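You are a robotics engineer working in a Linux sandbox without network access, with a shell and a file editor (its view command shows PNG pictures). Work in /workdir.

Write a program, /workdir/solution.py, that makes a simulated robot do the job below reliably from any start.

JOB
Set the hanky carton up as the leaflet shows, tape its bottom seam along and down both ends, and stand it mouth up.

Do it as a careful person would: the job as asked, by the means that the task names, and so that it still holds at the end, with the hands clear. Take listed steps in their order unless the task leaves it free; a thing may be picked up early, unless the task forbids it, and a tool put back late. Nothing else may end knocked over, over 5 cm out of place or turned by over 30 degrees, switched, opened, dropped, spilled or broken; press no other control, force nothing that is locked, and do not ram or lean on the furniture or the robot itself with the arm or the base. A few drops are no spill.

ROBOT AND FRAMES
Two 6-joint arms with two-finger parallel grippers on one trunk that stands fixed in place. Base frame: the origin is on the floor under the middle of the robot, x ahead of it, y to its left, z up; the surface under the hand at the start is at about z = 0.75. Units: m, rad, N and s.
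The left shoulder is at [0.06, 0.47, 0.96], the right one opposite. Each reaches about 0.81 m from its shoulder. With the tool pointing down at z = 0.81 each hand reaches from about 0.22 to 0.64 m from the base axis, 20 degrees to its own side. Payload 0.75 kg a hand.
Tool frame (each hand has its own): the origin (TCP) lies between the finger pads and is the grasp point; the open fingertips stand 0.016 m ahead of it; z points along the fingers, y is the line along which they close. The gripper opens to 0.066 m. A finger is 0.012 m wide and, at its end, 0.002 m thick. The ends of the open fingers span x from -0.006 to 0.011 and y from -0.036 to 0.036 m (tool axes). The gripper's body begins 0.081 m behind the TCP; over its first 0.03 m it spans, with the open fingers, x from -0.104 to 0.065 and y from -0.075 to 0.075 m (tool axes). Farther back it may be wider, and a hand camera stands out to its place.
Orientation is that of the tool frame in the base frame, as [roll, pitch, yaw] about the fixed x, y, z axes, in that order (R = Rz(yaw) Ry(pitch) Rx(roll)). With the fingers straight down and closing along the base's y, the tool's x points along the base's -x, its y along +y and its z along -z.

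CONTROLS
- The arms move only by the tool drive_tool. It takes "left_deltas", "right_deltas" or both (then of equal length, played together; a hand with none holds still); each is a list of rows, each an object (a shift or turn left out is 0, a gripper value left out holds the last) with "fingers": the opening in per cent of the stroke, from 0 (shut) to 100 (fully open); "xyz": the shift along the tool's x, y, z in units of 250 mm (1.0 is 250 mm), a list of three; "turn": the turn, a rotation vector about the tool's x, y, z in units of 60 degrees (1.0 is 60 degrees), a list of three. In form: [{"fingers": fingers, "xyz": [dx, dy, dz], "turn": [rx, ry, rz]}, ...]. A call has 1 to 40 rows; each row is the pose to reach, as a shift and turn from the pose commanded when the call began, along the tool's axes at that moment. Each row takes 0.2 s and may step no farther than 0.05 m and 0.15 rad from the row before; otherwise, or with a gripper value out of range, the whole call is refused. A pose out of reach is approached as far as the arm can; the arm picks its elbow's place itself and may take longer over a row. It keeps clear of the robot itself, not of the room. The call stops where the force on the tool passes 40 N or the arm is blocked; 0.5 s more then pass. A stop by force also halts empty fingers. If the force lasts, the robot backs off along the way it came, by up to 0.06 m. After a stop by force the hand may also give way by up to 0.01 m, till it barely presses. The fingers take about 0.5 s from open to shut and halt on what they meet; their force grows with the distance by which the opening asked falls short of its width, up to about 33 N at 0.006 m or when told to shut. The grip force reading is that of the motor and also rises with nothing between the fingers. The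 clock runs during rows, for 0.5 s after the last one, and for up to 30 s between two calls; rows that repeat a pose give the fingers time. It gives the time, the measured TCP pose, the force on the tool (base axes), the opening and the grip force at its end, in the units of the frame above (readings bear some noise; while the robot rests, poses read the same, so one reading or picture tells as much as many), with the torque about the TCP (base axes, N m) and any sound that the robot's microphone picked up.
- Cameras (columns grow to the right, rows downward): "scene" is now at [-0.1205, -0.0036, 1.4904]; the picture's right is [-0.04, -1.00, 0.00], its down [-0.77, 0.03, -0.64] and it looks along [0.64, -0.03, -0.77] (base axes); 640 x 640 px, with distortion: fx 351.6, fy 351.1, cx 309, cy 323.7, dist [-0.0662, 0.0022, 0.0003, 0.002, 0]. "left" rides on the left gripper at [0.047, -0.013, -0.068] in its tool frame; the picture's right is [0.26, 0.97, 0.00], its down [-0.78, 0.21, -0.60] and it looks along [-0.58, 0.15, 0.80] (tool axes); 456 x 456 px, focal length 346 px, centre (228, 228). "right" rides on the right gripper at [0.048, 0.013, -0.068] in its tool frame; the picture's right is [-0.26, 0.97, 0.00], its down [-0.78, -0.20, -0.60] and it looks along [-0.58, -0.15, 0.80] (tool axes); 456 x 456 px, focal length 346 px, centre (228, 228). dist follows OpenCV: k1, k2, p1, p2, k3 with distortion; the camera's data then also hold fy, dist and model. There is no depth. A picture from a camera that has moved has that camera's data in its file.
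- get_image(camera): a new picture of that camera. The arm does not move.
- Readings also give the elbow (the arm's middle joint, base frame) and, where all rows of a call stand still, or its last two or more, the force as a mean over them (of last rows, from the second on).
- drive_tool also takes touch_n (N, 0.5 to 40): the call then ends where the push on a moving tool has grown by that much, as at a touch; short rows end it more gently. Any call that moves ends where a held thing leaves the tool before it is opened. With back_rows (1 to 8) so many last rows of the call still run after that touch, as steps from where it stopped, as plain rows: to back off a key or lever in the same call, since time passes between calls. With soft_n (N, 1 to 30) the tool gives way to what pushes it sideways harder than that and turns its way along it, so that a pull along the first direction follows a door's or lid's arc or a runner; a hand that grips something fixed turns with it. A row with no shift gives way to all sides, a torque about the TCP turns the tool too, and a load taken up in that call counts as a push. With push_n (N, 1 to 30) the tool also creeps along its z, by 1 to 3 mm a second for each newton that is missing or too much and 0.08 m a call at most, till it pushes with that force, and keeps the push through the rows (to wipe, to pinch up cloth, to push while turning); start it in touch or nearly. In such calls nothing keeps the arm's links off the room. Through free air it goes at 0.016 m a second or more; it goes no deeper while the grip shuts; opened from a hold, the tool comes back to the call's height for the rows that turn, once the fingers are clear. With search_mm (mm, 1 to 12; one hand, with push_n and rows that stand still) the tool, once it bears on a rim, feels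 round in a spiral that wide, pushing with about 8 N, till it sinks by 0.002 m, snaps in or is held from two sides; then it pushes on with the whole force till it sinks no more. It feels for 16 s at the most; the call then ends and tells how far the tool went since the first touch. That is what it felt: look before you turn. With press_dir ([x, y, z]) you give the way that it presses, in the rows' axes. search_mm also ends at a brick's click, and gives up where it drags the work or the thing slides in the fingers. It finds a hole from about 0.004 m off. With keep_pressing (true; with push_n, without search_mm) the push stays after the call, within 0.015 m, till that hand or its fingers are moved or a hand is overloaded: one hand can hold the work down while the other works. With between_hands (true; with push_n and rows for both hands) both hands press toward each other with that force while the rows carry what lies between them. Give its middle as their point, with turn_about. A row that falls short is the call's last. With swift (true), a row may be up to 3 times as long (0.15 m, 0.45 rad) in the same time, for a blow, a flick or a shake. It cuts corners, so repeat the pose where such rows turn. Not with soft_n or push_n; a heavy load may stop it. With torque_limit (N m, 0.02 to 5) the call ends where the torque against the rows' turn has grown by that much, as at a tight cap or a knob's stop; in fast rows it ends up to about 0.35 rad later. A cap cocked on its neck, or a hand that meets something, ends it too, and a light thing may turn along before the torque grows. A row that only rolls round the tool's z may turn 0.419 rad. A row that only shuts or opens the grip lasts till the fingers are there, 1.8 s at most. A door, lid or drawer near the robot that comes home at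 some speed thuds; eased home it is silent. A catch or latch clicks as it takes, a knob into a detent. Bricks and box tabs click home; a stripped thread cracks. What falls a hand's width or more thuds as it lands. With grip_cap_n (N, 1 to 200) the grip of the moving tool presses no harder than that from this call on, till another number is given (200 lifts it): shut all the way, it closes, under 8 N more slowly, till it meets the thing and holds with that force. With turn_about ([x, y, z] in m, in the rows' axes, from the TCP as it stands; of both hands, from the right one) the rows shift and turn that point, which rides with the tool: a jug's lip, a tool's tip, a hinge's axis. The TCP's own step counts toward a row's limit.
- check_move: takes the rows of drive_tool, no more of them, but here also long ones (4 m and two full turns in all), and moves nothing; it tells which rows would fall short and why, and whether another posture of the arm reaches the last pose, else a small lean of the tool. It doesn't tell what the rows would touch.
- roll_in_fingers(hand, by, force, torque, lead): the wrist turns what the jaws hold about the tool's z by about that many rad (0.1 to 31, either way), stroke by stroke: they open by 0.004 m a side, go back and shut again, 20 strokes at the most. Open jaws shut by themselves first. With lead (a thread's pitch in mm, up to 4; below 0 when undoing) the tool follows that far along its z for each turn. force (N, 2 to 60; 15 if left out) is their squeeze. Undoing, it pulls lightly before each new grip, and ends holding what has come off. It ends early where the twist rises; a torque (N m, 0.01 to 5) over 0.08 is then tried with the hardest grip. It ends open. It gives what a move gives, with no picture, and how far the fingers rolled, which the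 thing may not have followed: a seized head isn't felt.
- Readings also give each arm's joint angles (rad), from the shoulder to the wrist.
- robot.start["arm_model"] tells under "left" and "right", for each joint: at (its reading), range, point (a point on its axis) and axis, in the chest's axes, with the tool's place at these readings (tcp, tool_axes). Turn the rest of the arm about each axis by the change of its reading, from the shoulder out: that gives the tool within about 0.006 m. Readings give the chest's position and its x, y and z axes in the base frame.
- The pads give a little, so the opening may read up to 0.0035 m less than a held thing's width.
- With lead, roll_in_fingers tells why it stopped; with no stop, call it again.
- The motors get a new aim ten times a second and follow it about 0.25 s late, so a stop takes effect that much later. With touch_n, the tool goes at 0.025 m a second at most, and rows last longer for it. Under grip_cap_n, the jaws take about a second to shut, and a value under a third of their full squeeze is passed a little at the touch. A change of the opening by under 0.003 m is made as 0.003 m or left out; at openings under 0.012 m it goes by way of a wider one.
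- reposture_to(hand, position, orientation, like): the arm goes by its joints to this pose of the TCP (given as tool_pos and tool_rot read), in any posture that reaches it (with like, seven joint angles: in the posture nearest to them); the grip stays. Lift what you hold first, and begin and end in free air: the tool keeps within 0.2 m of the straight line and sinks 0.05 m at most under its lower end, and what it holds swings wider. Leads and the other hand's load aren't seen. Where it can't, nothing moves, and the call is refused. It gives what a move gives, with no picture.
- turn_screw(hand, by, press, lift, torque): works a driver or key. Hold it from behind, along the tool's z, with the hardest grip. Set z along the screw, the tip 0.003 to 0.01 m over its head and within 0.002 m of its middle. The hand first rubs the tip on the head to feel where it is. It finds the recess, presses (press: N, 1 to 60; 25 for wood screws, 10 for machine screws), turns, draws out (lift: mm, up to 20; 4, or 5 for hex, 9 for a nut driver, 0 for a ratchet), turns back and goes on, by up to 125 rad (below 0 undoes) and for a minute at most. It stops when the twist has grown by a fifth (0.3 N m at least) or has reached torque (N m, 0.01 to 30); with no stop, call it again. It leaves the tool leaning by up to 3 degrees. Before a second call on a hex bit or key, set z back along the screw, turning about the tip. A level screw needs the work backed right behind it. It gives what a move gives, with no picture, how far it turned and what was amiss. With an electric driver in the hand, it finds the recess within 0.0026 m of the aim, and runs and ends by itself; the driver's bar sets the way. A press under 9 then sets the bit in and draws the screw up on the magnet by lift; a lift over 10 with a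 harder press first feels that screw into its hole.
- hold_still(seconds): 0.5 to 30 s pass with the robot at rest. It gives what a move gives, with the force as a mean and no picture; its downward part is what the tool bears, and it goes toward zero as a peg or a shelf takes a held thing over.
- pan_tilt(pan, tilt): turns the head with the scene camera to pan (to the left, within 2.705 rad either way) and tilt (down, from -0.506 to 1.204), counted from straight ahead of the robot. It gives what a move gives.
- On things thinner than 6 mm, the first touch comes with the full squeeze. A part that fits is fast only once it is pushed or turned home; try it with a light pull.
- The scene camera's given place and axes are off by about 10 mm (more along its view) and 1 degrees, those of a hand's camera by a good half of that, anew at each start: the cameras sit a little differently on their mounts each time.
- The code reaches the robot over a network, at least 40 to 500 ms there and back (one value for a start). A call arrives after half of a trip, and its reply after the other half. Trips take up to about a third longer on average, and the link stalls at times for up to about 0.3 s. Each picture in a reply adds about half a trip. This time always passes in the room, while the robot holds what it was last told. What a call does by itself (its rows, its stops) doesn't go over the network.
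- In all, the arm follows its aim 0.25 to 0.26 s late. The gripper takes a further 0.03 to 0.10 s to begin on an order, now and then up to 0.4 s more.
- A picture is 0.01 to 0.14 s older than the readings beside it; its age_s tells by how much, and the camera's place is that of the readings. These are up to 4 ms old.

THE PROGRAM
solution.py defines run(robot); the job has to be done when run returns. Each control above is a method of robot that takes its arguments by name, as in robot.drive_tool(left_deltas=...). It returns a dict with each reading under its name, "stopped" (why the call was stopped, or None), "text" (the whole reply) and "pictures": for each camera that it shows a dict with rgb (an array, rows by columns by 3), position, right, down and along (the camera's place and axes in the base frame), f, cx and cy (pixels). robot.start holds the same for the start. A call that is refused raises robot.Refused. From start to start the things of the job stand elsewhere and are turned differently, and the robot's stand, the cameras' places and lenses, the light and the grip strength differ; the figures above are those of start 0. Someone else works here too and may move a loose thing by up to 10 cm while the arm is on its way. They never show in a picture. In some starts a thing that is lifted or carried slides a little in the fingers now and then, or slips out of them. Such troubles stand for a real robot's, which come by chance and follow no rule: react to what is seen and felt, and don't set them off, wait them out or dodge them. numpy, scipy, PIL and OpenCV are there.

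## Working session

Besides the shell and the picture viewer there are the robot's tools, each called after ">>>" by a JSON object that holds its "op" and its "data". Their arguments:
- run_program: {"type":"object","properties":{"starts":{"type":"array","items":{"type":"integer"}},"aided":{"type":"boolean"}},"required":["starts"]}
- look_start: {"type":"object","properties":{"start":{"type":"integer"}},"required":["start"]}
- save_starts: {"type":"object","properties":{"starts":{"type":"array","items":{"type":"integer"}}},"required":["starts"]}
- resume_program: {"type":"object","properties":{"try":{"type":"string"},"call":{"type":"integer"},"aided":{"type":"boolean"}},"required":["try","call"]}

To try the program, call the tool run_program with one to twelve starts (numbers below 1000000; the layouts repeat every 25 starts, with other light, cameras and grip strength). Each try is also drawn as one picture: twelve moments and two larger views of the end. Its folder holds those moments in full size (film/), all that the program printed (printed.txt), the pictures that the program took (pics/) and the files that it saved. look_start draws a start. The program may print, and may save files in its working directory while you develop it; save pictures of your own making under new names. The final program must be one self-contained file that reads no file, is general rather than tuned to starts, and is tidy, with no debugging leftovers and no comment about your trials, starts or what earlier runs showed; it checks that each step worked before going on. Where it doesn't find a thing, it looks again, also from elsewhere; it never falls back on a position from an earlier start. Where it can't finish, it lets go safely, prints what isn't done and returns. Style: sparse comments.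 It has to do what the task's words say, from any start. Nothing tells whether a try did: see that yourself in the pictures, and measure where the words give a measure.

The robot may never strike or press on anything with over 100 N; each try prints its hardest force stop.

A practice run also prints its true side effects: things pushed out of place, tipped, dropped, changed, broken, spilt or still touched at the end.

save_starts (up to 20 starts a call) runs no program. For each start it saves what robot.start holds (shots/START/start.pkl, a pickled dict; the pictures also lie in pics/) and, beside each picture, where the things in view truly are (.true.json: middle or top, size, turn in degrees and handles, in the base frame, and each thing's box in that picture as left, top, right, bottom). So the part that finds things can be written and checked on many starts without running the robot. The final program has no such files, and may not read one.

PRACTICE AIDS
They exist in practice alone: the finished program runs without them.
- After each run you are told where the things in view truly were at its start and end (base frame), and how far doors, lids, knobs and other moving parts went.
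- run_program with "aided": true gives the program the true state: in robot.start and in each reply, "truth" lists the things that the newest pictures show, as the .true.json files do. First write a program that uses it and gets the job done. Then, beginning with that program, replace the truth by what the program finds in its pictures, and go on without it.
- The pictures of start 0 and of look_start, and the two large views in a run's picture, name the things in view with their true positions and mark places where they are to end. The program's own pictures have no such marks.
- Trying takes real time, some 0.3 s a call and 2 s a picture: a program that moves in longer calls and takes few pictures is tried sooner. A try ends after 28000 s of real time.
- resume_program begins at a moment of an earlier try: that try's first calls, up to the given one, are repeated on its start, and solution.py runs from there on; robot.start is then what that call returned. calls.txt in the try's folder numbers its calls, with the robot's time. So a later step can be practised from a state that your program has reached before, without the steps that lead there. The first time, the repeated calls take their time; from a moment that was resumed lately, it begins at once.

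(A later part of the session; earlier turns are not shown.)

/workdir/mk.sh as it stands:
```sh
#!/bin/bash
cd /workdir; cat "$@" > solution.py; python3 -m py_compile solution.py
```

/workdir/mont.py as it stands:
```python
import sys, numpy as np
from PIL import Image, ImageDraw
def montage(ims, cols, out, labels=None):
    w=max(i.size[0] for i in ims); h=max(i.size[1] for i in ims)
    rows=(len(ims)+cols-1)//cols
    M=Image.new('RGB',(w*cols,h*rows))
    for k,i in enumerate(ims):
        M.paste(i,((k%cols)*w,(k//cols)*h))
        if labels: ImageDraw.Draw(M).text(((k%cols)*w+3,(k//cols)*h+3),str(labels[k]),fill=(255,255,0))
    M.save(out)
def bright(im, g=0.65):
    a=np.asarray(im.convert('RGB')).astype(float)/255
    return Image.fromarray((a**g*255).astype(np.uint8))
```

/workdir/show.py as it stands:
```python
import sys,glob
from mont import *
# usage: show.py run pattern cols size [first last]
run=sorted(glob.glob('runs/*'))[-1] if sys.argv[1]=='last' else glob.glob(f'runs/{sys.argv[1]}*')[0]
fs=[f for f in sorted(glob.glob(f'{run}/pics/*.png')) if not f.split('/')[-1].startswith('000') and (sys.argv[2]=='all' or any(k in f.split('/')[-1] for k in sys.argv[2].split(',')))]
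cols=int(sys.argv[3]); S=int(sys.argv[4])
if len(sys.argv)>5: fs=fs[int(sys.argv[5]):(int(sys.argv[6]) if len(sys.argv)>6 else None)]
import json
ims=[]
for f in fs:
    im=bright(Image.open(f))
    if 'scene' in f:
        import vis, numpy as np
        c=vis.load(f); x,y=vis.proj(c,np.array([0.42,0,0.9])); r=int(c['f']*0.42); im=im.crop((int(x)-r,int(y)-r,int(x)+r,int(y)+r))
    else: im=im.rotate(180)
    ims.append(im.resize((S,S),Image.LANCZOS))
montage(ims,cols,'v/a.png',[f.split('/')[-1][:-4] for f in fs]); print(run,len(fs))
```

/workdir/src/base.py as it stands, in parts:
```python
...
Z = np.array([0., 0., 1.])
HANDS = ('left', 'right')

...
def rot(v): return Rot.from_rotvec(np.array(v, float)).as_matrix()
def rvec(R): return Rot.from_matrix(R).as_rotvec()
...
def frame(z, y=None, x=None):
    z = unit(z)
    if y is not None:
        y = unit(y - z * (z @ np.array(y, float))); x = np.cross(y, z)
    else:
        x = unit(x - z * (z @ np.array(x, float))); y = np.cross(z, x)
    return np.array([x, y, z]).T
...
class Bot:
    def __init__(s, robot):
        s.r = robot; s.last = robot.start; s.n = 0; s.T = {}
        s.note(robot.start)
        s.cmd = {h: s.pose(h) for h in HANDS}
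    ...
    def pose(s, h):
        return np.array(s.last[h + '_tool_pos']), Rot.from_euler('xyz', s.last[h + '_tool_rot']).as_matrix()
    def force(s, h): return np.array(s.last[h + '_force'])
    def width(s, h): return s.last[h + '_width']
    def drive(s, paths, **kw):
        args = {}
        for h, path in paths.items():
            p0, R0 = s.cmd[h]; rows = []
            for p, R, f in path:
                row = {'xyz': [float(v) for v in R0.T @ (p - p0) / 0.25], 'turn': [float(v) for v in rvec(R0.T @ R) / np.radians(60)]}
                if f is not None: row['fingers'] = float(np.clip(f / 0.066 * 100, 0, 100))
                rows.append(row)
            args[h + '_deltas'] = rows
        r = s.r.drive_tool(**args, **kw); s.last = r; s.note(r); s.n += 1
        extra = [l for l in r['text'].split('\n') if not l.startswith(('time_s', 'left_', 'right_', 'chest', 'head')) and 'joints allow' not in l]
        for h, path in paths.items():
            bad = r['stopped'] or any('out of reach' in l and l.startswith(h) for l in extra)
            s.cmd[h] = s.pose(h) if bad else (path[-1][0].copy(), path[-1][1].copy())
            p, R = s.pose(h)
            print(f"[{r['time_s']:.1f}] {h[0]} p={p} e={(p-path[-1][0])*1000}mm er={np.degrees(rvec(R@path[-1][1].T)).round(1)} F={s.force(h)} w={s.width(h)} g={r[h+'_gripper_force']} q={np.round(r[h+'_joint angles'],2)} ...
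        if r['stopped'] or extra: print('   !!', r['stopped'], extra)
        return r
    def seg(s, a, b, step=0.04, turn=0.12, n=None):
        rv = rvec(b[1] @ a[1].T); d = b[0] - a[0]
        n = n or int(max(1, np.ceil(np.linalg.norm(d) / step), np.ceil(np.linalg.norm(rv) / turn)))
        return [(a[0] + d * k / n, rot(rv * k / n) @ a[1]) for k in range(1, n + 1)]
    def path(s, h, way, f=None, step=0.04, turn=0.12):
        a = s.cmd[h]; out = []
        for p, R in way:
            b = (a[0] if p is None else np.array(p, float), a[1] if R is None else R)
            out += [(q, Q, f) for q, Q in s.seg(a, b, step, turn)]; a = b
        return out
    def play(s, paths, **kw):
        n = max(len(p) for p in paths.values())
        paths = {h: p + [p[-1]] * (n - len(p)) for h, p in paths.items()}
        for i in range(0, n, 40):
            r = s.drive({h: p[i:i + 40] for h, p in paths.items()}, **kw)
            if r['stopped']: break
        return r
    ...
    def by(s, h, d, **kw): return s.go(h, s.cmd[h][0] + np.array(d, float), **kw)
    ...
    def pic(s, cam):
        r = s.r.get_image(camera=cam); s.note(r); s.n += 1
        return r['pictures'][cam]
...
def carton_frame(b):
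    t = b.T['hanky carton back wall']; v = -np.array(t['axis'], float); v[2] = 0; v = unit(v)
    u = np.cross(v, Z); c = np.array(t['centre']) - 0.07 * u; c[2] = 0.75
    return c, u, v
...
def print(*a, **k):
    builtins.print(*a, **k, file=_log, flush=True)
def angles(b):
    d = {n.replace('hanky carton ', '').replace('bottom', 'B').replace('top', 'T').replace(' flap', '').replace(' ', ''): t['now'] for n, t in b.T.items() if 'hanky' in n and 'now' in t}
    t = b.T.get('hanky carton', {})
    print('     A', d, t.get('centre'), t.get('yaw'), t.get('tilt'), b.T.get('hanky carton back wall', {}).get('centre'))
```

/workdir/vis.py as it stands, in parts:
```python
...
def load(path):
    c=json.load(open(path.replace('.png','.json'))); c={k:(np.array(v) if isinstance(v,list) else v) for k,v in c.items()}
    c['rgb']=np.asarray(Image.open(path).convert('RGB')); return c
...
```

View /workdir/v/a.png

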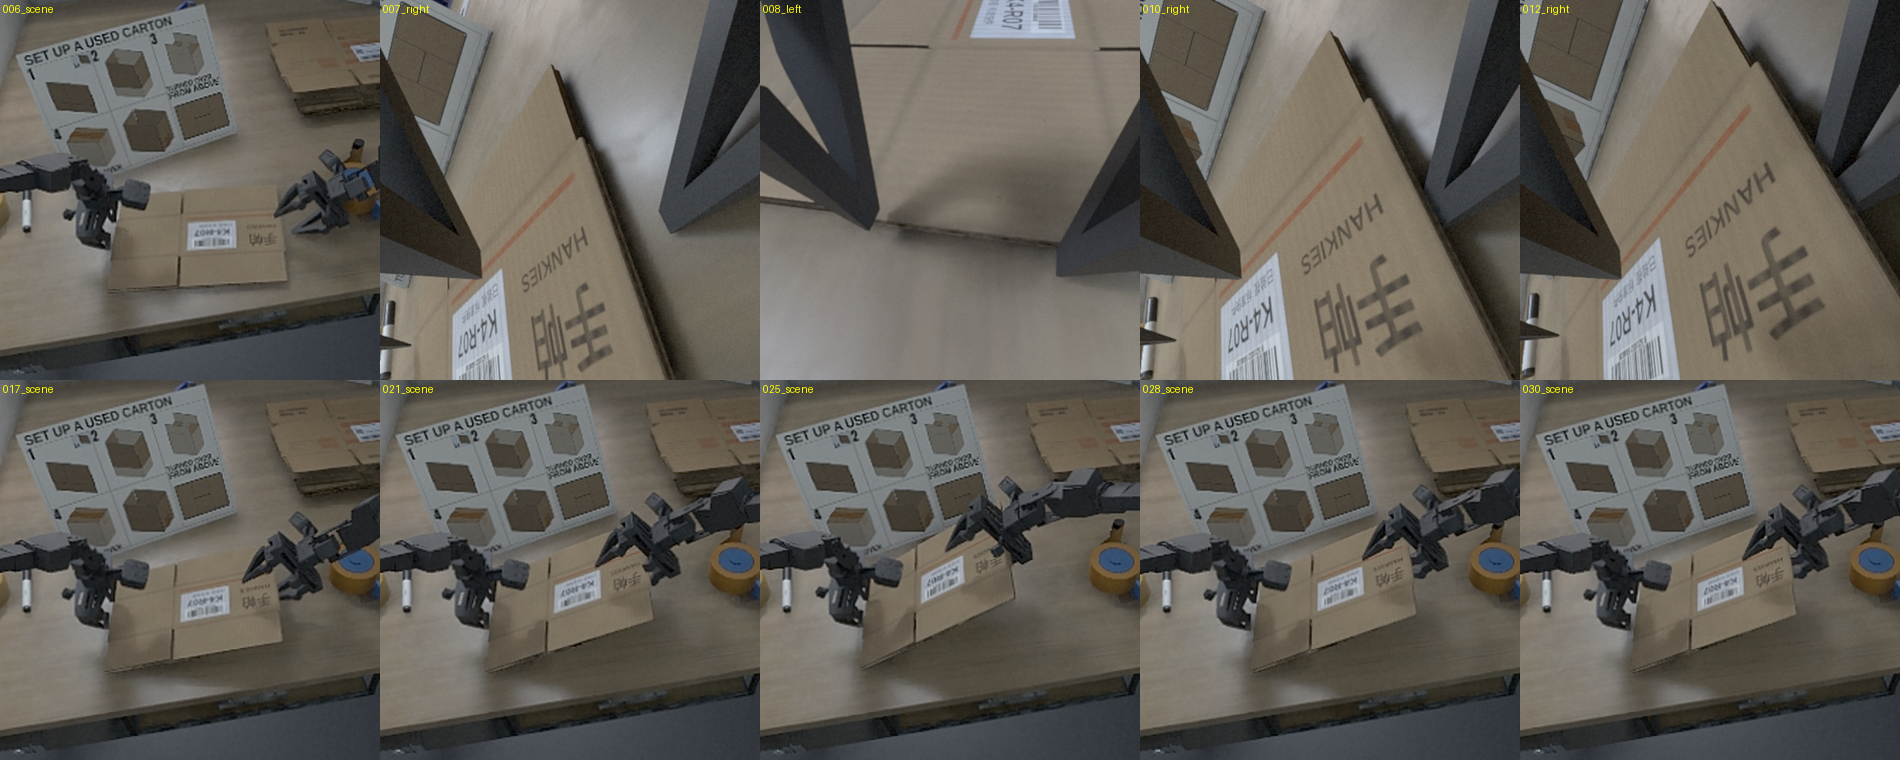

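```bash
cd /workdir; python3 - <<'E'
s=open('src/base.py').read()
s=s.replace("""e={(p-path[-1][0])*1000}mm er={np.degrees(rvec(R@path[-1][1].T)).round(1)} F={s.force(h)} w={s.width(h)} g={r[h+'_gripper_force']} q={np.round(r[h+'_joint angles'],2)}")""","""e={((p-path[-1][0])*1000).round().astype(int)} er={np.degrees(rvec(R@path[-1][1].T)).round(1)} F={s.force(h)} w={s.width(h)}" + (f" q={np.round(r[h+'_joint angles'],2)}" if s.showq else ''))""")
s=s.replace("s.n = 0; s.T = {}","s.n = 0; s.T = {}; s.showq = False")
s=s.replace("print('   !!', r['stopped'], extra)","print('   !!', [e[:150] for e in extra] or r['stopped'])")
s=s.replace("""    print('     A', d,""","""    print('     A', ' '.join(f'{k[0]+k[-1]}={d[k]:.0f}' if 'wall' not in k else f'{k[0]}W={d[k]}' for k in sorted(d, key=lambda k:k[-1]+k[0])),""")
open('src/base.py','w').write(s)
E
cat > src/e4.py <<'E'
def run(robot):
    b=Bot(robot)
    c,u,v=carton_frame(b)
    RL=frame(-Z+0.2*u,x=-u); RR=frame(-Z-0.2*u,x=u)
    pl=c-0.205*u+0.04*Z; pr=c+0.205*u+0.04*Z
    b.play({'right':b.path('right',[(pr+0.05*Z,RR),(pr,RR)]),'left':b.path('left',[(pl+0.05*Z,RL),(pl,RL)])})
    b.by('right',[0,0,-0.05],touch_n=3)
    b.by('left',[0,0,-0.05],touch_n=3)
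    def both(dl,dr,n=3):
        b.play({h:[(*q,None) for q in b.seg(b.cmd[h],(b.cmd[h][0]+d,b.cmd[h][1]),n=n)] for h,d in (('left',dl),('right',dr))}); angles(b)
    both(0.035*u,-0.035*u,5)
    b.pic('scene'); b.pic('right'); b.pic('left')
    both(0.03*Z,0.04*Z,5)
    b.pic('scene')
    for k in range(7):
        both(0.01*u,-0.01*u)
        if k%2==0: b.pic('scene')
E
./mk.sh src/base.py src/e4.py
```

```text
(no output)
```

>>> {"op": "run_program", "data": {"starts": [6], "aided": true}}

```text
start 6: the program ran to its end; ended at 22 s after 20 calls; force stops 0; side effects: none; picture: runs/007_start6/film.png
truly, at the start (base frame, m): hanky carton middle [0.466, 0.077, 0.751], turned -97.0 degrees; hanky carton left bottom flap middle [0.384, 0.123, 0.757], turned to 0.0 degrees (shut 90.0, open 0.0); hanky carton back bottom flap middle [0.359, -0.05, 0.76], turned to 0.0 degrees (shut 90.0, open 0.0); hanky carton front bottom flap middle [0.377, 0.089, 0.751], turned to 0.0 degrees (shut 90.0, open 0.0); hanky carton left wall middle [0.471, 0.112, 0.757], turned to 2.0 degrees (shut 90.0, open 0.0); hanky carton back wall middle [0.449, -0.062, 0.76], turned to 178.0 degrees (shut 90.0, open 0.0); hanky carton left top flap middle [0.557, 0.101, 0.757], turned to 0.0 degrees (shut 90.0, open 0.0); hanky carton back top flap middle [0.538, -0.073, 0.76], turned to 0.0 degrees (shut 90.0, open 0.0); blue tape gun middle [0.466, -0.352, 0.779], turned 8.0 degrees; marker pen middle [0.605, 0.375, 0.759], turned 7.0 degrees; new tape roll middle [0.605, 0.465, 0.774], turned -90.0 degrees
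truly, at the end (base frame, m): hanky carton middle [0.499, 0.085, 0.751], turned -95.0 degrees; hanky carton left wall middle [0.502, 0.12, 0.758], turned to 2.9 degrees (shut 90.0, open 0.0); hanky carton right wall middle [0.483, -0.09, 0.755], turned to 2.9 degrees (shut 90.0, open 0.0); hanky carton back wall middle [0.486, -0.055, 0.762], turned to 177.1 degrees (shut 90.0, open 0.0); hanky carton left top flap middle [0.589, 0.112, 0.759], turned to -1.1 degrees (shut 90.0, open 0.0); hanky carton left bottom flap middle [0.416, 0.128, 0.758], turned to 0.0 degrees (shut 90.0, open 0.0); hanky carton right bottom flap middle [0.397, -0.082, 0.755], turned to 0.0 degrees (shut 90.0, open 0.0); hanky carton right top flap middle [0.57, -0.098, 0.756], turned to 1.1 degrees (shut 90.0, open 0.0); hanky carton front top flap middle [0.589, 0.076, 0.752], turned to 1.1 degrees (shut 90.0, open 0.0); hanky carton back bottom flap middle [0.396, -0.046, 0.762], turned to 0.0 degrees (shut 90.0, open 0.0); hanky carton front bottom flap middle [0.409, 0.093, 0.752], turned to 0.0 degrees (shut 90.0, open 0.0); hanky carton back top flap middle [0.576, -0.063, 0.763], turned to -1.1 degrees (shut 90.0, open 0.0); blue tape gun middle [0.466, -0.352, 0.779], turned 8.0 degrees; marker pen middle [0.605, 0.375, 0.759], turned 7.0 degrees; carton leaflet middle [0.796, 0.104, 0.883], turned -73.0 degrees; new tape roll middle [0.605, 0.465, 0.774], turned -90.0 degrees
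truly, parts that move: hanky carton left bottom flap turns from 90 (shut) to 0 (open) degrees: 0 at the start, 0 to 0 on the way, 0 at the end; hanky carton back bottom flap turns from 90 (shut) to 0 (open) degrees: 0 at the start, 0 to 0 on the way, 0 at the end; hanky carton front bottom flap turns from 90 (shut) to 0 (open) degrees: 0 at the start, 0 to 0 on the way, 0 at the end; hanky carton left wall turns from 90 (shut) to 0 (open) degrees: 2 at the start, 2 to 18.1 on the way, 2.9 at the end; hanky carton back wall turns from 90 (shut) to 0 (open) degrees: 178 at the start, 161.9 to 178 on the way, 177.1 at the end; hanky carton left top flap turns from 90 (shut) to 0 (open) degrees: 0 at the start, -1.4 to 0 on the way, -1.1 at the end; hanky carton back top flap turns from 90 (shut) to 0 (open) degrees: 0 at the start, -1.1 to 0 on the way, -1.1 at the end; flat cup carton first short base flap turns from 90 (shut) to 0 (open) degrees: 0.1 at the start, 0.1 to 0.1 on the way, 0.1 at the end
```

```bash
cd /workdir; python3 show.py last all 4 380; cat $(ls -d runs/* | tail -1)/log.txt
```

```text
runs/007_start6 8
[4.0] r p=[ 0.4323 -0.1931  0.7956] e=[1 3 6] er=[ 0.4 -0.4 -0.1] F=[0.6 1.1 2. ] w=0.0659
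[4.0] l p=[0.4866 0.2086 0.7958] e=[ 2 -2  6] er=[-0.1 -0.4 -0.2] F=[ 0.1 -1.4  1.3] w=0.0659
[6.2] r p=[ 0.4323 -0.1934  0.7685] e=[ 1  2 28] er=[ 0.3 -0.   0. ] F=[0.1 0.8 0.1] w=0.0659
   !! ["stopped in row 2 (right hand): the force on the tool changed by as much as was asked; the commanded pose now lies on the row's line, as far along as t"]
[8.3] l p=[0.4871 0.2078 0.7723] e=[ 2 -3 32] er=[-0.2 -0.2 -0.1] F=[-1.5  1.8  0.2] w=0.0659
   !! ["stopped in row 2 (left hand): the force on the tool changed by as much as was asked; the commanded pose now lies on the row's line, as far along as th"]
[10.0] l p=[0.4888 0.1878 0.7739] e=[ 6 15  2] er=[ 0.5 -0.3 -0.3] F=[-6.2  8.   4. ] w=0.0659
[10.0] r p=[ 0.442  -0.1709  0.7699] e=[  5 -12   1] er=[-0.3 -0.2 -0.6] F=[-4.9 -9.1  4.8] w=0.0659
     A bB=0 fB=0 lB=0 bT=0 lT=0 bW=178.0 lW=2.0 [0.473, 0.078, 0.751] -95.0 0 [0.46, -0.061, 0.76]
[12.3] l p=[0.4841 0.1874 0.7874] e=[  2  14 -15] er=[1.  0.8 0.3] F=[ 2.3  2.6 -3.7] w=0.0659
[12.3] r p=[ 0.4373 -0.1707  0.7946] e=[  0 -12 -14] er=[-1.1  1.1 -0.7] F=[-0.1 -2.8 -2.1] w=0.0659
     A bB=0 fB=0 lB=0 bT=-0 fT=1 lT=-0 bW=178.0 lW=2.0 rW=2.0 [0.469, 0.077, 0.768] -95.0 2 [0.456, -0.062, 0.781]
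[13.7] l p=[0.4889 0.1894 0.7915] e=[  8  26 -11] er=[1.5 0.2 0. ] F=[-0.4  9.2 -1.1] w=0.0659
[13.7] r p=[ 0.4445 -0.1678  0.8026] e=[  6 -19  -6] er=[-1.3  0.3 -0. ] F=[-3.9 -9.9 -1.1] w=0.0659
     A bB=0 fB=0 lB=0 bT=-0 fT=1 lT=-0 bW=178.0 lW=2.0 rW=2.0 [0.473, 0.08, 0.769] -95.0 7 [0.461, -0.059, 0.781]
[15.1] l p=[0.4981 0.1897 0.7993] e=[18 36 -3] er=[ 1.6 -0.8  0.3] F=[-3.1 14.   0.5] w=0.0659
[15.1] r p=[ 0.4498 -0.166   0.804 ] e=[ 10 -27  -4] er=[-1.7 -0.1  0.6] F=[ -5.4 -14.3   0.4] w=0.0659
     A bB=0 fB=0 lB=0 bT=-0 fT=1 lT=-0 bW=170.5 lW=9.5 rW=9.5 [0.481, 0.08, 0.769] -96.0 7 [0.469, -0.059, 0.79]
[16.4] l p=[0.5014 0.1895 0.799 ] e=[23 46 -3] er=[ 2.  -1.   0.4] F=[-3.5 17.9  1.4] w=0.0659
[16.4] r p=[ 0.4559 -0.1639  0.805 ] e=[ 15 -35  -3] er=[-2.  -0.4  0.7] F=[ -7.  -18.5   3.2] w=0.0659
     A bB=0 fB=0 lB=0 bT=-1 fT=2 lT=-1 bW=161.9 lW=18.1 rW=18.1 [0.486, 0.08, 0.765] -96.0 6 [0.474, -0.057, 0.799]
[17.9] l p=[0.505  0.1904 0.7982] e=[28 57 -4] er=[ 2.6 -1.   0.2] F=[-4.1 22.1  1.3] w=0.0659
[17.9] r p=[ 0.4621 -0.1623  0.8037] e=[ 20 -43  -5] er=[-2.8 -0.3  1.1] F=[ -7.9 -22.3   3.4] w=0.0659
     A bB=0 fB=0 lB=0 rB=-0 bT=-1 fT=3 lT=-1 bW=162.1 lW=17.9 rW=17.9 [0.491, 0.081, 0.764] -96.0 6 [0.48, -0.056, 0.798]
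[19.1] l p=[0.5115 0.1923 0.7966] e=[35 69 -6] er=[ 3.2 -1.2  0.3] F=[-3.7 25.8  1.3] w=0.0659
[19.1] r p=[ 0.4685 -0.1609  0.803 ] e=[ 25 -52  -5] er=[-3.4 -0.4  1.1] F=[ -9.  -26.2   5.3] w=0.0659
     A bB=0 fB=0 lB=0 rB=-0 bT=-1 fT=3 lT=-1 bW=162.8 lW=17.2 rW=17.2 [0.497, 0.082, 0.763] -96.0 6 [0.486, -0.054, 0.796]
[20.5] l p=[0.5141 0.1946 0.791 ] e=[ 39  81 -11] er=[ 3.8 -1.   0.5] F=[ 4.9 -2.8 -1.5] w=0.0659
[20.5] r p=[ 0.4717 -0.1616  0.7998] e=[ 27 -62  -9] er=[-3.8 -0.3  1.1] F=[ 3.   1.9 -0.1] w=0.0659
   !! ['stops so far: 1', 'stopped in row 3 (left hand): the arm was blocked (hand on something outside); the commanded pose is now the measured one']
     A bB=0 fB=0 lB=0 rB=0 bT=-1 fT=1 lT=-1 bW=175.0 lW=5.0 rW=5.0 [0.499, 0.084, 0.758] -95.0 3 [0.486, -0.055, 0.766]
[21.8] l p=[0.5107 0.185  0.793 ] e=[-2  0  2] er=[-0.1 -0.2 -0.1] F=[-2.6  1.9 -0.8] w=0.0659
[21.8] r p=[ 0.4728 -0.152   0.8055] e=[0 0 6] er=[ 0.5 -0.5  0.1] F=[-3.3 -3.3  1.6] w=0.0659
   !! ['stops so far: 1']
     A bB=0 fB=0 lB=0 rB=0 bT=-1 fT=1 lT=-1 bW=177.1 lW=2.9 rW=2.9 [0.499, 0.085, 0.751] -95.0 0 [0.486, -0.055, 0.762]
```

View /workdir/v/a.png

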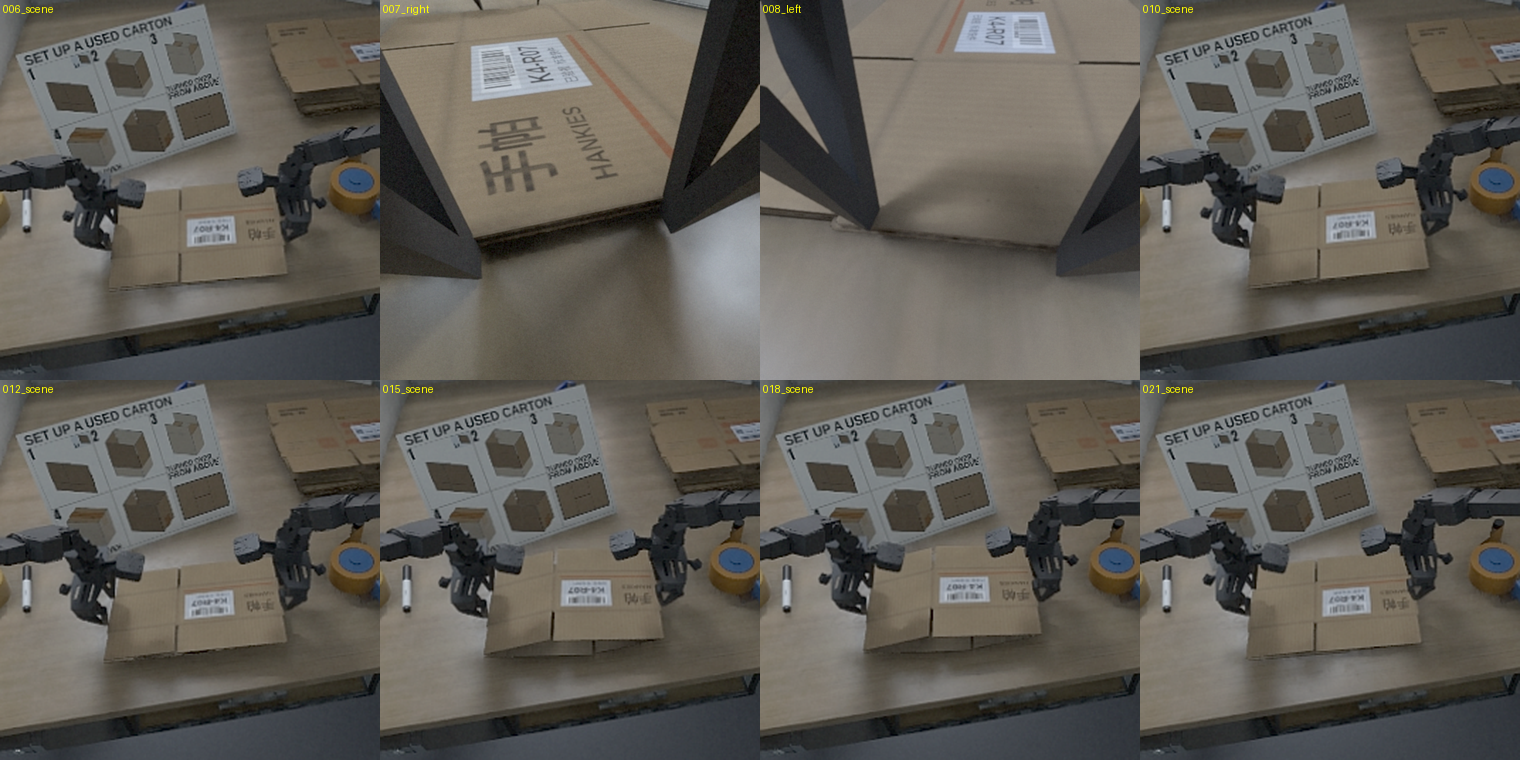

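```bash
cd /workdir; cat > src/kin.py <<'E'
SHOULDER = {'left': np.array([0.06, 0.47, 0.96]), 'right': np.array([0.06, -0.47, 0.96])}
LIMITS = np.array([[-3.05, 3.05], [-1.81, 1.22], [0.2, 3.1], [-3.05, 3.05], [-1.83, 2.19], [-3.05, 3.05]])

def _r(axis, a):
    c, s = np.cos(a), np.sin(a)
    return np.array([[[1, 0, 0], [0, c, -s], [0, s, c]], [[c, 0, s], [0, 1, 0], [-s, 0, c]], [[c, -s, 0], [s, c, 0], [0, 0, 1]]][axis])

def fk(h, q):
    sg = 1 if h == 'right' else -1
    p = SHOULDER[h].copy(); R = np.eye(3); pts = []; axes = []
    for axis, k, a, link in ((2, sg, q[0], (0, 0, 0)), (1, 1, q[1], (0.06, 0, 0.3)), (1, 1, q[2], (0, 0, 0.2)),
                             (2, sg, q[3], (0, 0, 0.1)), (1, 1, q[4], (0, 0, 0.105)), (2, sg, q[5], (0, 0, 0.095))):
        pts.append(p); axes.append(k * R[:, axis]); R = R @ _r(axis, k * a); p = p + R @ link
    J = np.array([np.r_[np.cross(a, p - o), a] for o, a in zip(pts, axes)]).T
    return p, R, J, pts

def ik(h, p, R, near=None):
    sg = 1 if h == 'right' else -1
    w = p - 0.2 * R[:, 2] - SHOULDER[h]; r = np.hypot(w[0], w[1]); d = np.linalg.norm(w); L = np.hypot(0.06, 0.3); off = np.arctan2(0.06, 0.3)
    bend = np.arccos(np.clip((d * d - L * L - 0.09) / (0.6 * L), -1, 1))
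    q0 = np.arctan2(w[1], w[0]); q1 = np.arctan2(r, w[2]) - np.arctan2(0.3 * np.sin(bend), L + 0.3 * np.cos(bend)) - off; q2 = bend + off
    M = (_r(2, q0) @ _r(1, q1 + q2)).T @ R
    b = np.arccos(np.clip(M[2, 2], -1, 1)); a = np.arctan2(M[1, 2], M[0, 2]); c = np.arctan2(M[2, 1], -M[2, 0])
    wrap = lambda x: (x + np.pi) % (2 * np.pi) - np.pi
    sols = [np.array([sg * q0, q1, q2, sg * a, b, sg * c]), np.array([sg * q0, q1, q2, wrap(sg * a + np.pi), -b, wrap(sg * c + np.pi)])]
    near = np.zeros(6) if near is None else near
    return min(sols, key=lambda s: np.abs(s - near)[3:].sum() + 2 * abs(s[3] - near[3])), L + 0.3 - d
E
cat > fitk.py <<'E'
import numpy as np, re, pickle
from scipy.spatial.transform import Rotation as Rot
exec(open('src/kin.py').read())
for i in [0,3]:
    s=pickle.load(open(f'shots/{i}/start.pkl','rb'))
    for h in ('left','right'):
        q=np.delete(s[h+'_joint angles'],2); p,R,J,_=fk(h,q)
        print(p.round(4),s[h+'_tool_pos'],Rot.from_matrix(R).as_euler('xyz').round(3),s[h+'_tool_rot'],ik(h,p,R)[0].round(3),q)
E
python3 fitk.py
```

```text
[0.3615 0.2088 1.0573] [0.3612, 0.2096, 1.0576] [ 3.132 -0.012  3.138] [3.131, -0.011, 3.139] [ 0.714  0.143  1.398 -0.     1.616  0.71 ] [0.714 0.143 1.398 0.    1.616 0.71 ]
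[ 0.3374 -0.0982  1.0256] [0.3377, -0.0991, 1.0261] [-3.129 -0.012 -3.136] [-3.129, -0.011, -3.138] [0.929 0.382 1.157 0.002 1.62  0.923] [0.929 0.382 1.157 0.002 1.62  0.923]
[3.517e-01 7.000e-04 9.540e-01] [0.3513, 0.001, 0.9549] [ 3.126 -0.012  3.136] [3.126, -0.01, 3.136] [1.014 0.805 0.668 0.002 1.688 1.009] [1.014 0.805 0.668 0.002 1.688 1.009]
[ 0.3959 -0.403   1.0661] [0.3957, -0.4025, 1.0664] [-3.138 -0.016  3.142] [-3.14, -0.014, 3.142] [ 0.197 -0.047  1.606 -0.     1.599  0.197] [ 0.197 -0.047  1.606  0.     1.599  0.197]
```

```bash
cd /workdir; python3 - <<'E'
s=open('src/base.py').read()
s=s.replace("            p, R = s.pose(h)\n","            p, R = s.pose(h)\n            REC.append((h, path[-1][0], path[-1][1], bool(bad), p, R, r[h+'_joint angles'], r[h+'_force'], r[h+'_wrist_torque'])); pickle.dump(REC, open('rec.pkl','wb'))\n")
s=s.replace("HANDS = (","REC = []\nHANDS = (")
open('src/base.py','w').write(s)
E
cat > src/e5.py <<'E'
def run(robot):
    b=Bot(robot)
    c,u,v=carton_frame(b)
    RL=frame(-Z+0.2*u,x=-u); RR=frame(-Z-0.2*u,x=u)
    pl=c-0.205*u+0.04*Z; pr=c+0.205*u+0.04*Z
    b.play({'right':b.path('right',[(pr+0.05*Z,RR),(pr,RR)]),'left':b.path('left',[(pl+0.05*Z,RL),(pl,RL)])})
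    b.by('right',[0,0,-0.05],touch_n=3)
    b.by('left',[0,0,-0.05],touch_n=3)
    def both(dl,dr,n=3,tl=0,tr=0):
        b.play({h:[(*q,None) for q in b.seg(b.cmd[h],(b.cmd[h][0]+d,rot(v*t)@b.cmd[h][1]),n=n)] for h,d,t in (('left',dl,tl),('right',dr,tr))}); angles(b)
    both(0.035*u-0.005*v,-0.035*u-0.005*v,5)
    b.pic('scene')
    def fix(h,z):
        p=b.pose(h)[0]; return -v*((p-c)@v)*0.8
    both(0.06*Z+fix('left',0),0.06*Z+fix('right',0),5)
    both(0.07*Z+fix('left',0)-0.02*v,0.07*Z+fix('right',0)-0.02*v,5)
    c=c-0.02*v
    b.pic('scene')
    for k in range(9):
        both(0.012*u+fix('left',0),-0.012*u+fix('right',0),tl=-0.07)
        if k%2==0: b.pic('scene')
    for k in range(6):
        both(-0.008*u+fix('left',0),0.008*u+fix('right',0))
        if k%2==1: b.pic('scene')
    both(-0.05*u,0.05*u); b.pic('scene')
    robot.hold_still(seconds=5); b.pic('scene'); angles(b)
E
./mk.sh src/base.py src/e5.py
```

```text
(no output)
```

>>> {"op": "run_program", "data": {"starts": [6], "aided": true}}

```text
start 6: the program ran to its end; ended at 42 s after 35 calls; force stops 0; side effects: none; picture: runs/008_start6/film.png
truly, at the start (base frame, m): hanky carton middle [0.466, 0.077, 0.751], turned -97.0 degrees; hanky carton left bottom flap middle [0.384, 0.123, 0.757], turned to 0.0 degrees (shut 90.0, open 0.0); hanky carton back bottom flap middle [0.359, -0.05, 0.76], turned to 0.0 degrees (shut 90.0, open 0.0); hanky carton front bottom flap middle [0.377, 0.089, 0.751], turned to 0.0 degrees (shut 90.0, open 0.0); hanky carton left wall middle [0.471, 0.112, 0.757], turned to 2.0 degrees (shut 90.0, open 0.0); hanky carton back wall middle [0.449, -0.062, 0.76], turned to 178.0 degrees (shut 90.0, open 0.0); hanky carton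 left top flap middle [0.557, 0.101, 0.757], turned to 0.0 degrees (shut 90.0, open 0.0); hanky carton back top flap middle [0.538, -0.073, 0.76], turned to 0.0 degrees (shut 90.0, open 0.0); blue tape gun middle [0.466, -0.352, 0.779], turned 8.0 degrees; marker pen middle [0.605, 0.375, 0.759], turned 7.0 degrees; new tape roll middle [0.605, 0.465, 0.774], turned -90.0 degrees
truly, at the end (base frame, m): hanky carton middle [0.45, 0.08, 0.751], turned -95.0 degrees; hanky carton left wall middle [0.453, 0.115, 0.757], turned to 2.0 degrees (shut 90.0, open 0.0); hanky carton right wall middle [0.435, -0.094, 0.754], turned to 2.0 degrees (shut 90.0, open 0.0); hanky carton left bottom flap middle [0.367, 0.123, 0.757], turned to 0.2 degrees (shut 90.0, open 0.0); hanky carton back wall middle [0.438, -0.059, 0.76], turned to 178.0 degrees (shut 90.0, open 0.0); hanky carton left top flap middle [0.54, 0.107, 0.758], turned to -0.6 degrees (shut 90.0, open 0.0); hanky carton front bottom flap middle [0.36, 0.088, 0.752], turned to 0.2 degrees (shut 90.0, open 0.0); hanky carton back bottom flap middle [0.348, -0.051, 0.76], turned to 0.4 degrees (shut 90.0, open 0.0); hanky carton right top flap middle [0.521, -0.102, 0.754], turned to 0.3 degrees (shut 90.0, open 0.0); hanky carton front top flap middle [0.54, 0.072, 0.752], turned to 0.9 degrees (shut 90.0, open 0.0); hanky carton back top flap middle [0.528, -0.067, 0.76], turned to 0.1 degrees (shut 90.0, open 0.0); blue tape gun middle [0.466, -0.352, 0.779], turned 8.0 degrees; marker pen middle [0.605, 0.375, 0.759], turned 7.0 degrees; carton leaflet middle [0.796, 0.104, 0.883], turned -73.0 degrees; new tape roll middle [0.605, 0.465, 0.774], turned -90.0 degrees
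truly, parts that move: hanky carton left bottom flap turns from 90 (shut) to 0 (open) degrees: 0 at the start, 0 to 0.2 on the way, 0.2 at the end; hanky carton back bottom flap turns from 90 (shut) to 0 (open) degrees: 0 at the start, 0 to 0.4 on the way, 0.4 at the end; hanky carton front bottom flap turns from 90 (shut) to 0 (open) degrees: 0 at the start, 0 to 0.2 on the way, 0.2 at the end; hanky carton left wall turns from 90 (shut) to 0 (open) degrees: 2 at the start, 2 to 2 on the way, 2 at the end; hanky carton back wall turns from 90 (shut) to 0 (open) degrees: 178 at the start, 178 to 178 on the way, 178 at the end; hanky carton left top flap turns from 90 (shut) to 0 (open) degrees: 0 at the start, -0.6 to 0 on the way, -0.6 at the end; hanky carton back top flap turns from 90 (shut) to 0 (open) degrees: 0 at the start, 0 to 0.1 on the way, 0.1 at the end; flat cup carton first short base flap turns from 90 (shut) to 0 (open) degrees: 0.1 at the start, 0.1 to 0.1 on the way, 0.1 at the end
```

```bash
cd /workdir; python3 show.py last all 4 380; cat $(ls -d runs/* | tail -1)/log.txt | tail -n +7
```

```text
runs/008_start6 12
[10.0] l p=[0.4839 0.1882 0.7739] e=[ 6 14  2] er=[ 0.5 -0.5 -0.2] F=[-5.6  7.4  3.4] w=0.0659
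[10.0] r p=[ 0.4376 -0.1706  0.7699] e=[  6 -13   1] er=[-0.3 -0.3 -0.5] F=[-5.  -9.3  5.1] w=0.0659
     A bB=0 fB=0 lB=0 bT=0 lT=0 bW=178.0 lW=2.0 [0.473, 0.078, 0.751] -95.0 0 [0.46, -0.061, 0.76]
[11.8] l p=[0.4763 0.1889 0.8169] e=[  0  15 -15] er=[1.2 0.9 0.3] F=[ 0.9  2.9 -2.9] w=0.0659
[11.8] r p=[ 0.4301 -0.169   0.8149] e=[  0 -11 -14] er=[-1.1  1.1 -0.4] F=[-0.2 -3.5 -3.6] w=0.0659
     A bB=0 fB=0 lB=0 bT=0 lT=-0 bW=178.0 lW=2.0 [0.466, 0.079, 0.795] -95.0 1 [0.453, -0.06, 0.804]
[13.5] l p=[0.4572 0.179  0.8891] e=[ -3   3 -13] er=[0.8 0.9 0.1] F=[-0.2  0.4 -1.5] w=0.0659
[13.5] r p=[ 0.4108 -0.1586  0.8876] e=[ -3  -3 -11] er=[-0.7  0.8 -0. ] F=[-0.4  1.  -2.5] w=0.0659
     A bB=0 fB=0 lB=0 bT=0 lT=-1 bW=178.0 lW=2.0 [0.45, 0.08, 0.751] -95.0 0 [0.438, -0.059, 0.76]
[15.0] l p=[0.4577 0.1656 0.8956] e=[-4  2 -7] er=[ 0.8  0.6 -0.1] F=[-0.9  1.4 -1.2] w=0.0659
[15.0] r p=[ 0.4182 -0.1472  0.9001] e=[-1 -3  2] er=[ 0.2 -0.4 -0.1] F=[-2.6 -2.5  0. ] w=0.0659
     A bB=0 fB=0 lB=0 bT=0 fT=1 lT=-1 bW=178.0 lW=2.0 [0.45, 0.08, 0.751] -95.0 0 [0.438, -0.059, 0.76]
[16.4] l p=[0.4586 0.1529 0.9001] e=[-2  1 -2] er=[ 0.6 -0.1 -0. ] F=[-0.3 -0.3 -0.4] w=0.0659
[16.4] r p=[ 0.4193 -0.1358  0.9001] e=[-1 -3  2] er=[ 0.2 -0.4 -0. ] F=[-3.3 -2.3 -0.2] w=0.0659
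     A bB=0 fB=0 lB=0 bT=0 fT=1 lT=-1 bW=178.0 lW=2.0 [0.45, 0.08, 0.751] -95.0 0 [0.438, -0.059, 0.76]
[17.7] l p=[0.4567 0.1406 0.9021] e=[-1  1  0] er=[ 0.4 -0.2 -0. ] F=[ 2.3 -0.9  0.6] w=0.0659
[17.7] r p=[ 0.4216 -0.1231  0.9001] e=[ 0 -3  2] er=[ 0.1 -0.2  0. ] F=[-4.8 -3.3 -0.6] w=0.0659
     A bB=0 fB=0 lB=0 bT=0 fT=1 lT=-1 bW=178.0 lW=2.0 [0.45, 0.08, 0.751] -95.0 0 [0.438, -0.059, 0.76]
[19.1] l p=[0.4551 0.129  0.9036] e=[0 1 1] er=[ 0.4 -0.6  0. ] F=[0.3 0.  0.9] w=0.0659
[19.1] r p=[ 0.4222 -0.1108  0.9007] e=[-1 -2  2] er=[ 0.1 -0.2  0. ] F=[-3.4 -3.7 -0.1] w=0.0659
     A bB=0 fB=0 lB=0 bT=0 fT=1 lT=-1 bW=178.0 lW=2.0 [0.45, 0.08, 0.751] -95.0 0 [0.438, -0.059, 0.76]
[20.4] l p=[0.4538 0.1164 0.9078] e=[1 0 5] er=[ 0.2 -0.9 -0.1] F=[ 0.8 -0.7  1.3] w=0.0659
[20.4] r p=[ 0.4241 -0.0993  0.9006] e=[-1 -3  2] er=[ 0.1 -0.3 -0. ] F=[-2.8 -2.8 -0.5] w=0.0659
     A bB=0 fB=0 lB=0 bT=0 fT=1 lT=-1 bW=178.0 lW=2.0 [0.45, 0.08, 0.751] -95.0 0 [0.438, -0.059, 0.76]
[21.8] l p=[0.4514 0.1062 0.9085] e=[1 1 6] er=[ 0.2 -1.2 -0.1] F=[ 0.7 -0.3  2.3] w=0.0659
[21.8] r p=[ 0.4258 -0.0872  0.8998] e=[ 0 -3  1] er=[-0.  -0.3 -0. ] F=[-2.8 -3.5  0.3] w=0.0659
     A bB=0 fB=0 lB=0 bT=0 fT=1 lT=-1 bW=178.0 lW=2.0 [0.45, 0.08, 0.751] -95.0 0 [0.438, -0.059, 0.76]
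[23.1] l p=[0.4492 0.0943 0.9076] e=[1 1 5] er=[ 0.  -1.1 -0. ] F=[-0.2 -0.1  1. ] w=0.0659
[23.1] r p=[ 0.4275 -0.0754  0.9002] e=[ 0 -3  2] er=[-0.  -0.3 -0. ] F=[-3.1 -3.3 -1. ] w=0.0659
     A bB=0 fB=0 lB=0 bT=0 fT=1 lT=-1 bW=178.0 lW=2.0 [0.45, 0.08, 0.751] -95.0 0 [0.438, -0.059, 0.76]
[24.5] l p=[0.4471 0.0825 0.9065] e=[0 2 4] er=[ 0.1 -1.  -0.1] F=[0.1 0.9 0.5] w=0.0659
[24.5] r p=[ 0.428  -0.0619  0.8998] e=[-1 -1  1] er=[ 0.1 -0.3  0.1] F=[-3.8 -3.4 -1.2] w=0.0659
     A bB=0 fB=0 lB=0 bT=0 fT=1 lT=-1 bW=178.0 lW=2.0 [0.45, 0.08, 0.751] -95.0 0 [0.438, -0.059, 0.76]
[25.8] l p=[0.4459 0.0705 0.9074] e=[0 2 5] er=[ 0.2 -1.2 -0.1] F=[-1.1  0.5  1.4] w=0.0659
[25.8] r p=[ 0.4309 -0.0519  0.8998] e=[ 0 -3  1] er=[ 0.  -0.3 -0. ] F=[-3.8 -3.8 -0.7] w=0.0659
     A bB=0 fB=0 lB=0 bT=0 fT=1 lT=-1 bW=178.0 lW=2.0 [0.45, 0.08, 0.751] -95.0 0 [0.438, -0.059, 0.76]
[27.2] l p=[0.4472 0.0763 0.9025] e=[ 0 -1  0] er=[ 0.3 -0.8  0.1] F=[ 1.8 -1.9  0.7] w=0.0659
[27.2] r p=[ 0.4282 -0.0571  0.8892] e=[-1  0 -9] er=[-0.8  0.4 -0.1] F=[ 4.6  3.9 -0.2] w=0.0659
     A bB=0 fB=0 lB=0 bT=0 fT=1 lT=-1 bW=178.0 lW=2.0 [0.45, 0.08, 0.751] -95.0 0 [0.438, -0.059, 0.76]
[28.5] l p=[0.4477 0.0844 0.8972] e=[ 0  0 -5] er=[ 0.5 -0.3  0.1] F=[ 3.9 -1.5  0.4] w=0.0659
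[28.5] r p=[ 0.4281 -0.0648  0.8866] e=[ -1   0 -12] er=[-1.   0.5  0. ] F=[ 5.   4.3 -0.8] w=0.0659
     A bB=0 fB=0 lB=0 bT=0 fT=1 lT=-1 bW=178.0 lW=2.0 [0.45, 0.08, 0.751] -95.0 0 [0.438, -0.059, 0.76]
[29.9] l p=[0.4488 0.093  0.8929] e=[-1  0 -9] er=[0.8 0.2 0.1] F=[ 4.8 -3.5 -1.4] w=0.0659
[29.9] r p=[ 0.427  -0.0729  0.887 ] e=[ -1   0 -12] er=[-1.   0.5  0. ] F=[ 4.6  3.8 -0.6] w=0.0659
     A bB=0 fB=0 lB=0 bT=0 fT=1 lT=-1 bW=178.0 lW=2.0 [0.45, 0.08, 0.751] -95.0 0 [0.438, -0.059, 0.76]
[31.3] l p=[0.4501 0.1007 0.8926] e=[ -1   0 -10] er=[0.8 0.2 0.1] F=[ 5.2 -2.7 -1.6] w=0.0659
[31.3] r p=[ 0.4267 -0.0802  0.8872] e=[ -1   1 -11] er=[-1.   0.5  0. ] F=[ 3.6  4.3 -1.1] w=0.0659
     A bB=0 fB=0 lB=0 bT=0 fT=1 lT=-1 bW=178.0 lW=2.0 [0.45, 0.08, 0.751] -95.0 0 [0.438, -0.059, 0.76]
[32.8] l p=[0.4514 0.1091 0.893 ] e=[ 0  1 -9] er=[0.8 0.2 0.2] F=[ 4.6 -1.2 -1.7] w=0.0659
[32.8] r p=[ 0.4251 -0.0886  0.8885] e=[ -1   0 -10] er=[-1.   0.5  0. ] F=[ 4.1  3.6 -0.7] w=0.0659
     A bB=0 fB=0 lB=0 bT=0 fT=1 lT=-1 bW=178.0 lW=2.0 [0.45, 0.08, 0.751] -95.0 0 [0.438, -0.059, 0.76]
[34.0] l p=[0.4528 0.1166 0.8925] e=[  0   0 -10] er=[0.7 0.3 0.1] F=[ 4.7 -2.3 -1.9] w=0.0659
[34.0] r p=[ 0.425  -0.0965  0.8891] e=[-1  0 -9] er=[-0.9  0.5  0. ] F=[ 4.4  4.2 -0.4] w=0.0659
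     A bB=0 fB=0 lB=0 bT=0 fT=1 lT=-1 bW=178.0 lW=2.0 [0.45, 0.08, 0.751] -95.0 0 [0.438, -0.059, 0.76]
[35.4] l p=[0.4596 0.1645 0.8951] e=[ 0 -2 -7] er=[0.3 0.3 0.3] F=[ 4.4 -1.7 -1.5] w=0.0659
[35.4] r p=[ 0.4185 -0.1454  0.8908] e=[-1  1 -8] er=[-0.6  0.4 -0. ] F=[ 3.7  3.  -0.6] w=0.0659
     A bB=0 fB=0 lB=0 bT=0 fT=1 lT=-1 bW=178.0 lW=2.0 [0.45, 0.08, 0.751] -95.0 0 [0.438, -0.059, 0.76]
     A bB=0 fB=0 lB=0 bT=0 fT=1 lT=-1 bW=178.0 lW=2.0 [0.45, 0.08, 0.751] -95.0 0 [0.438, -0.059, 0.76]
```

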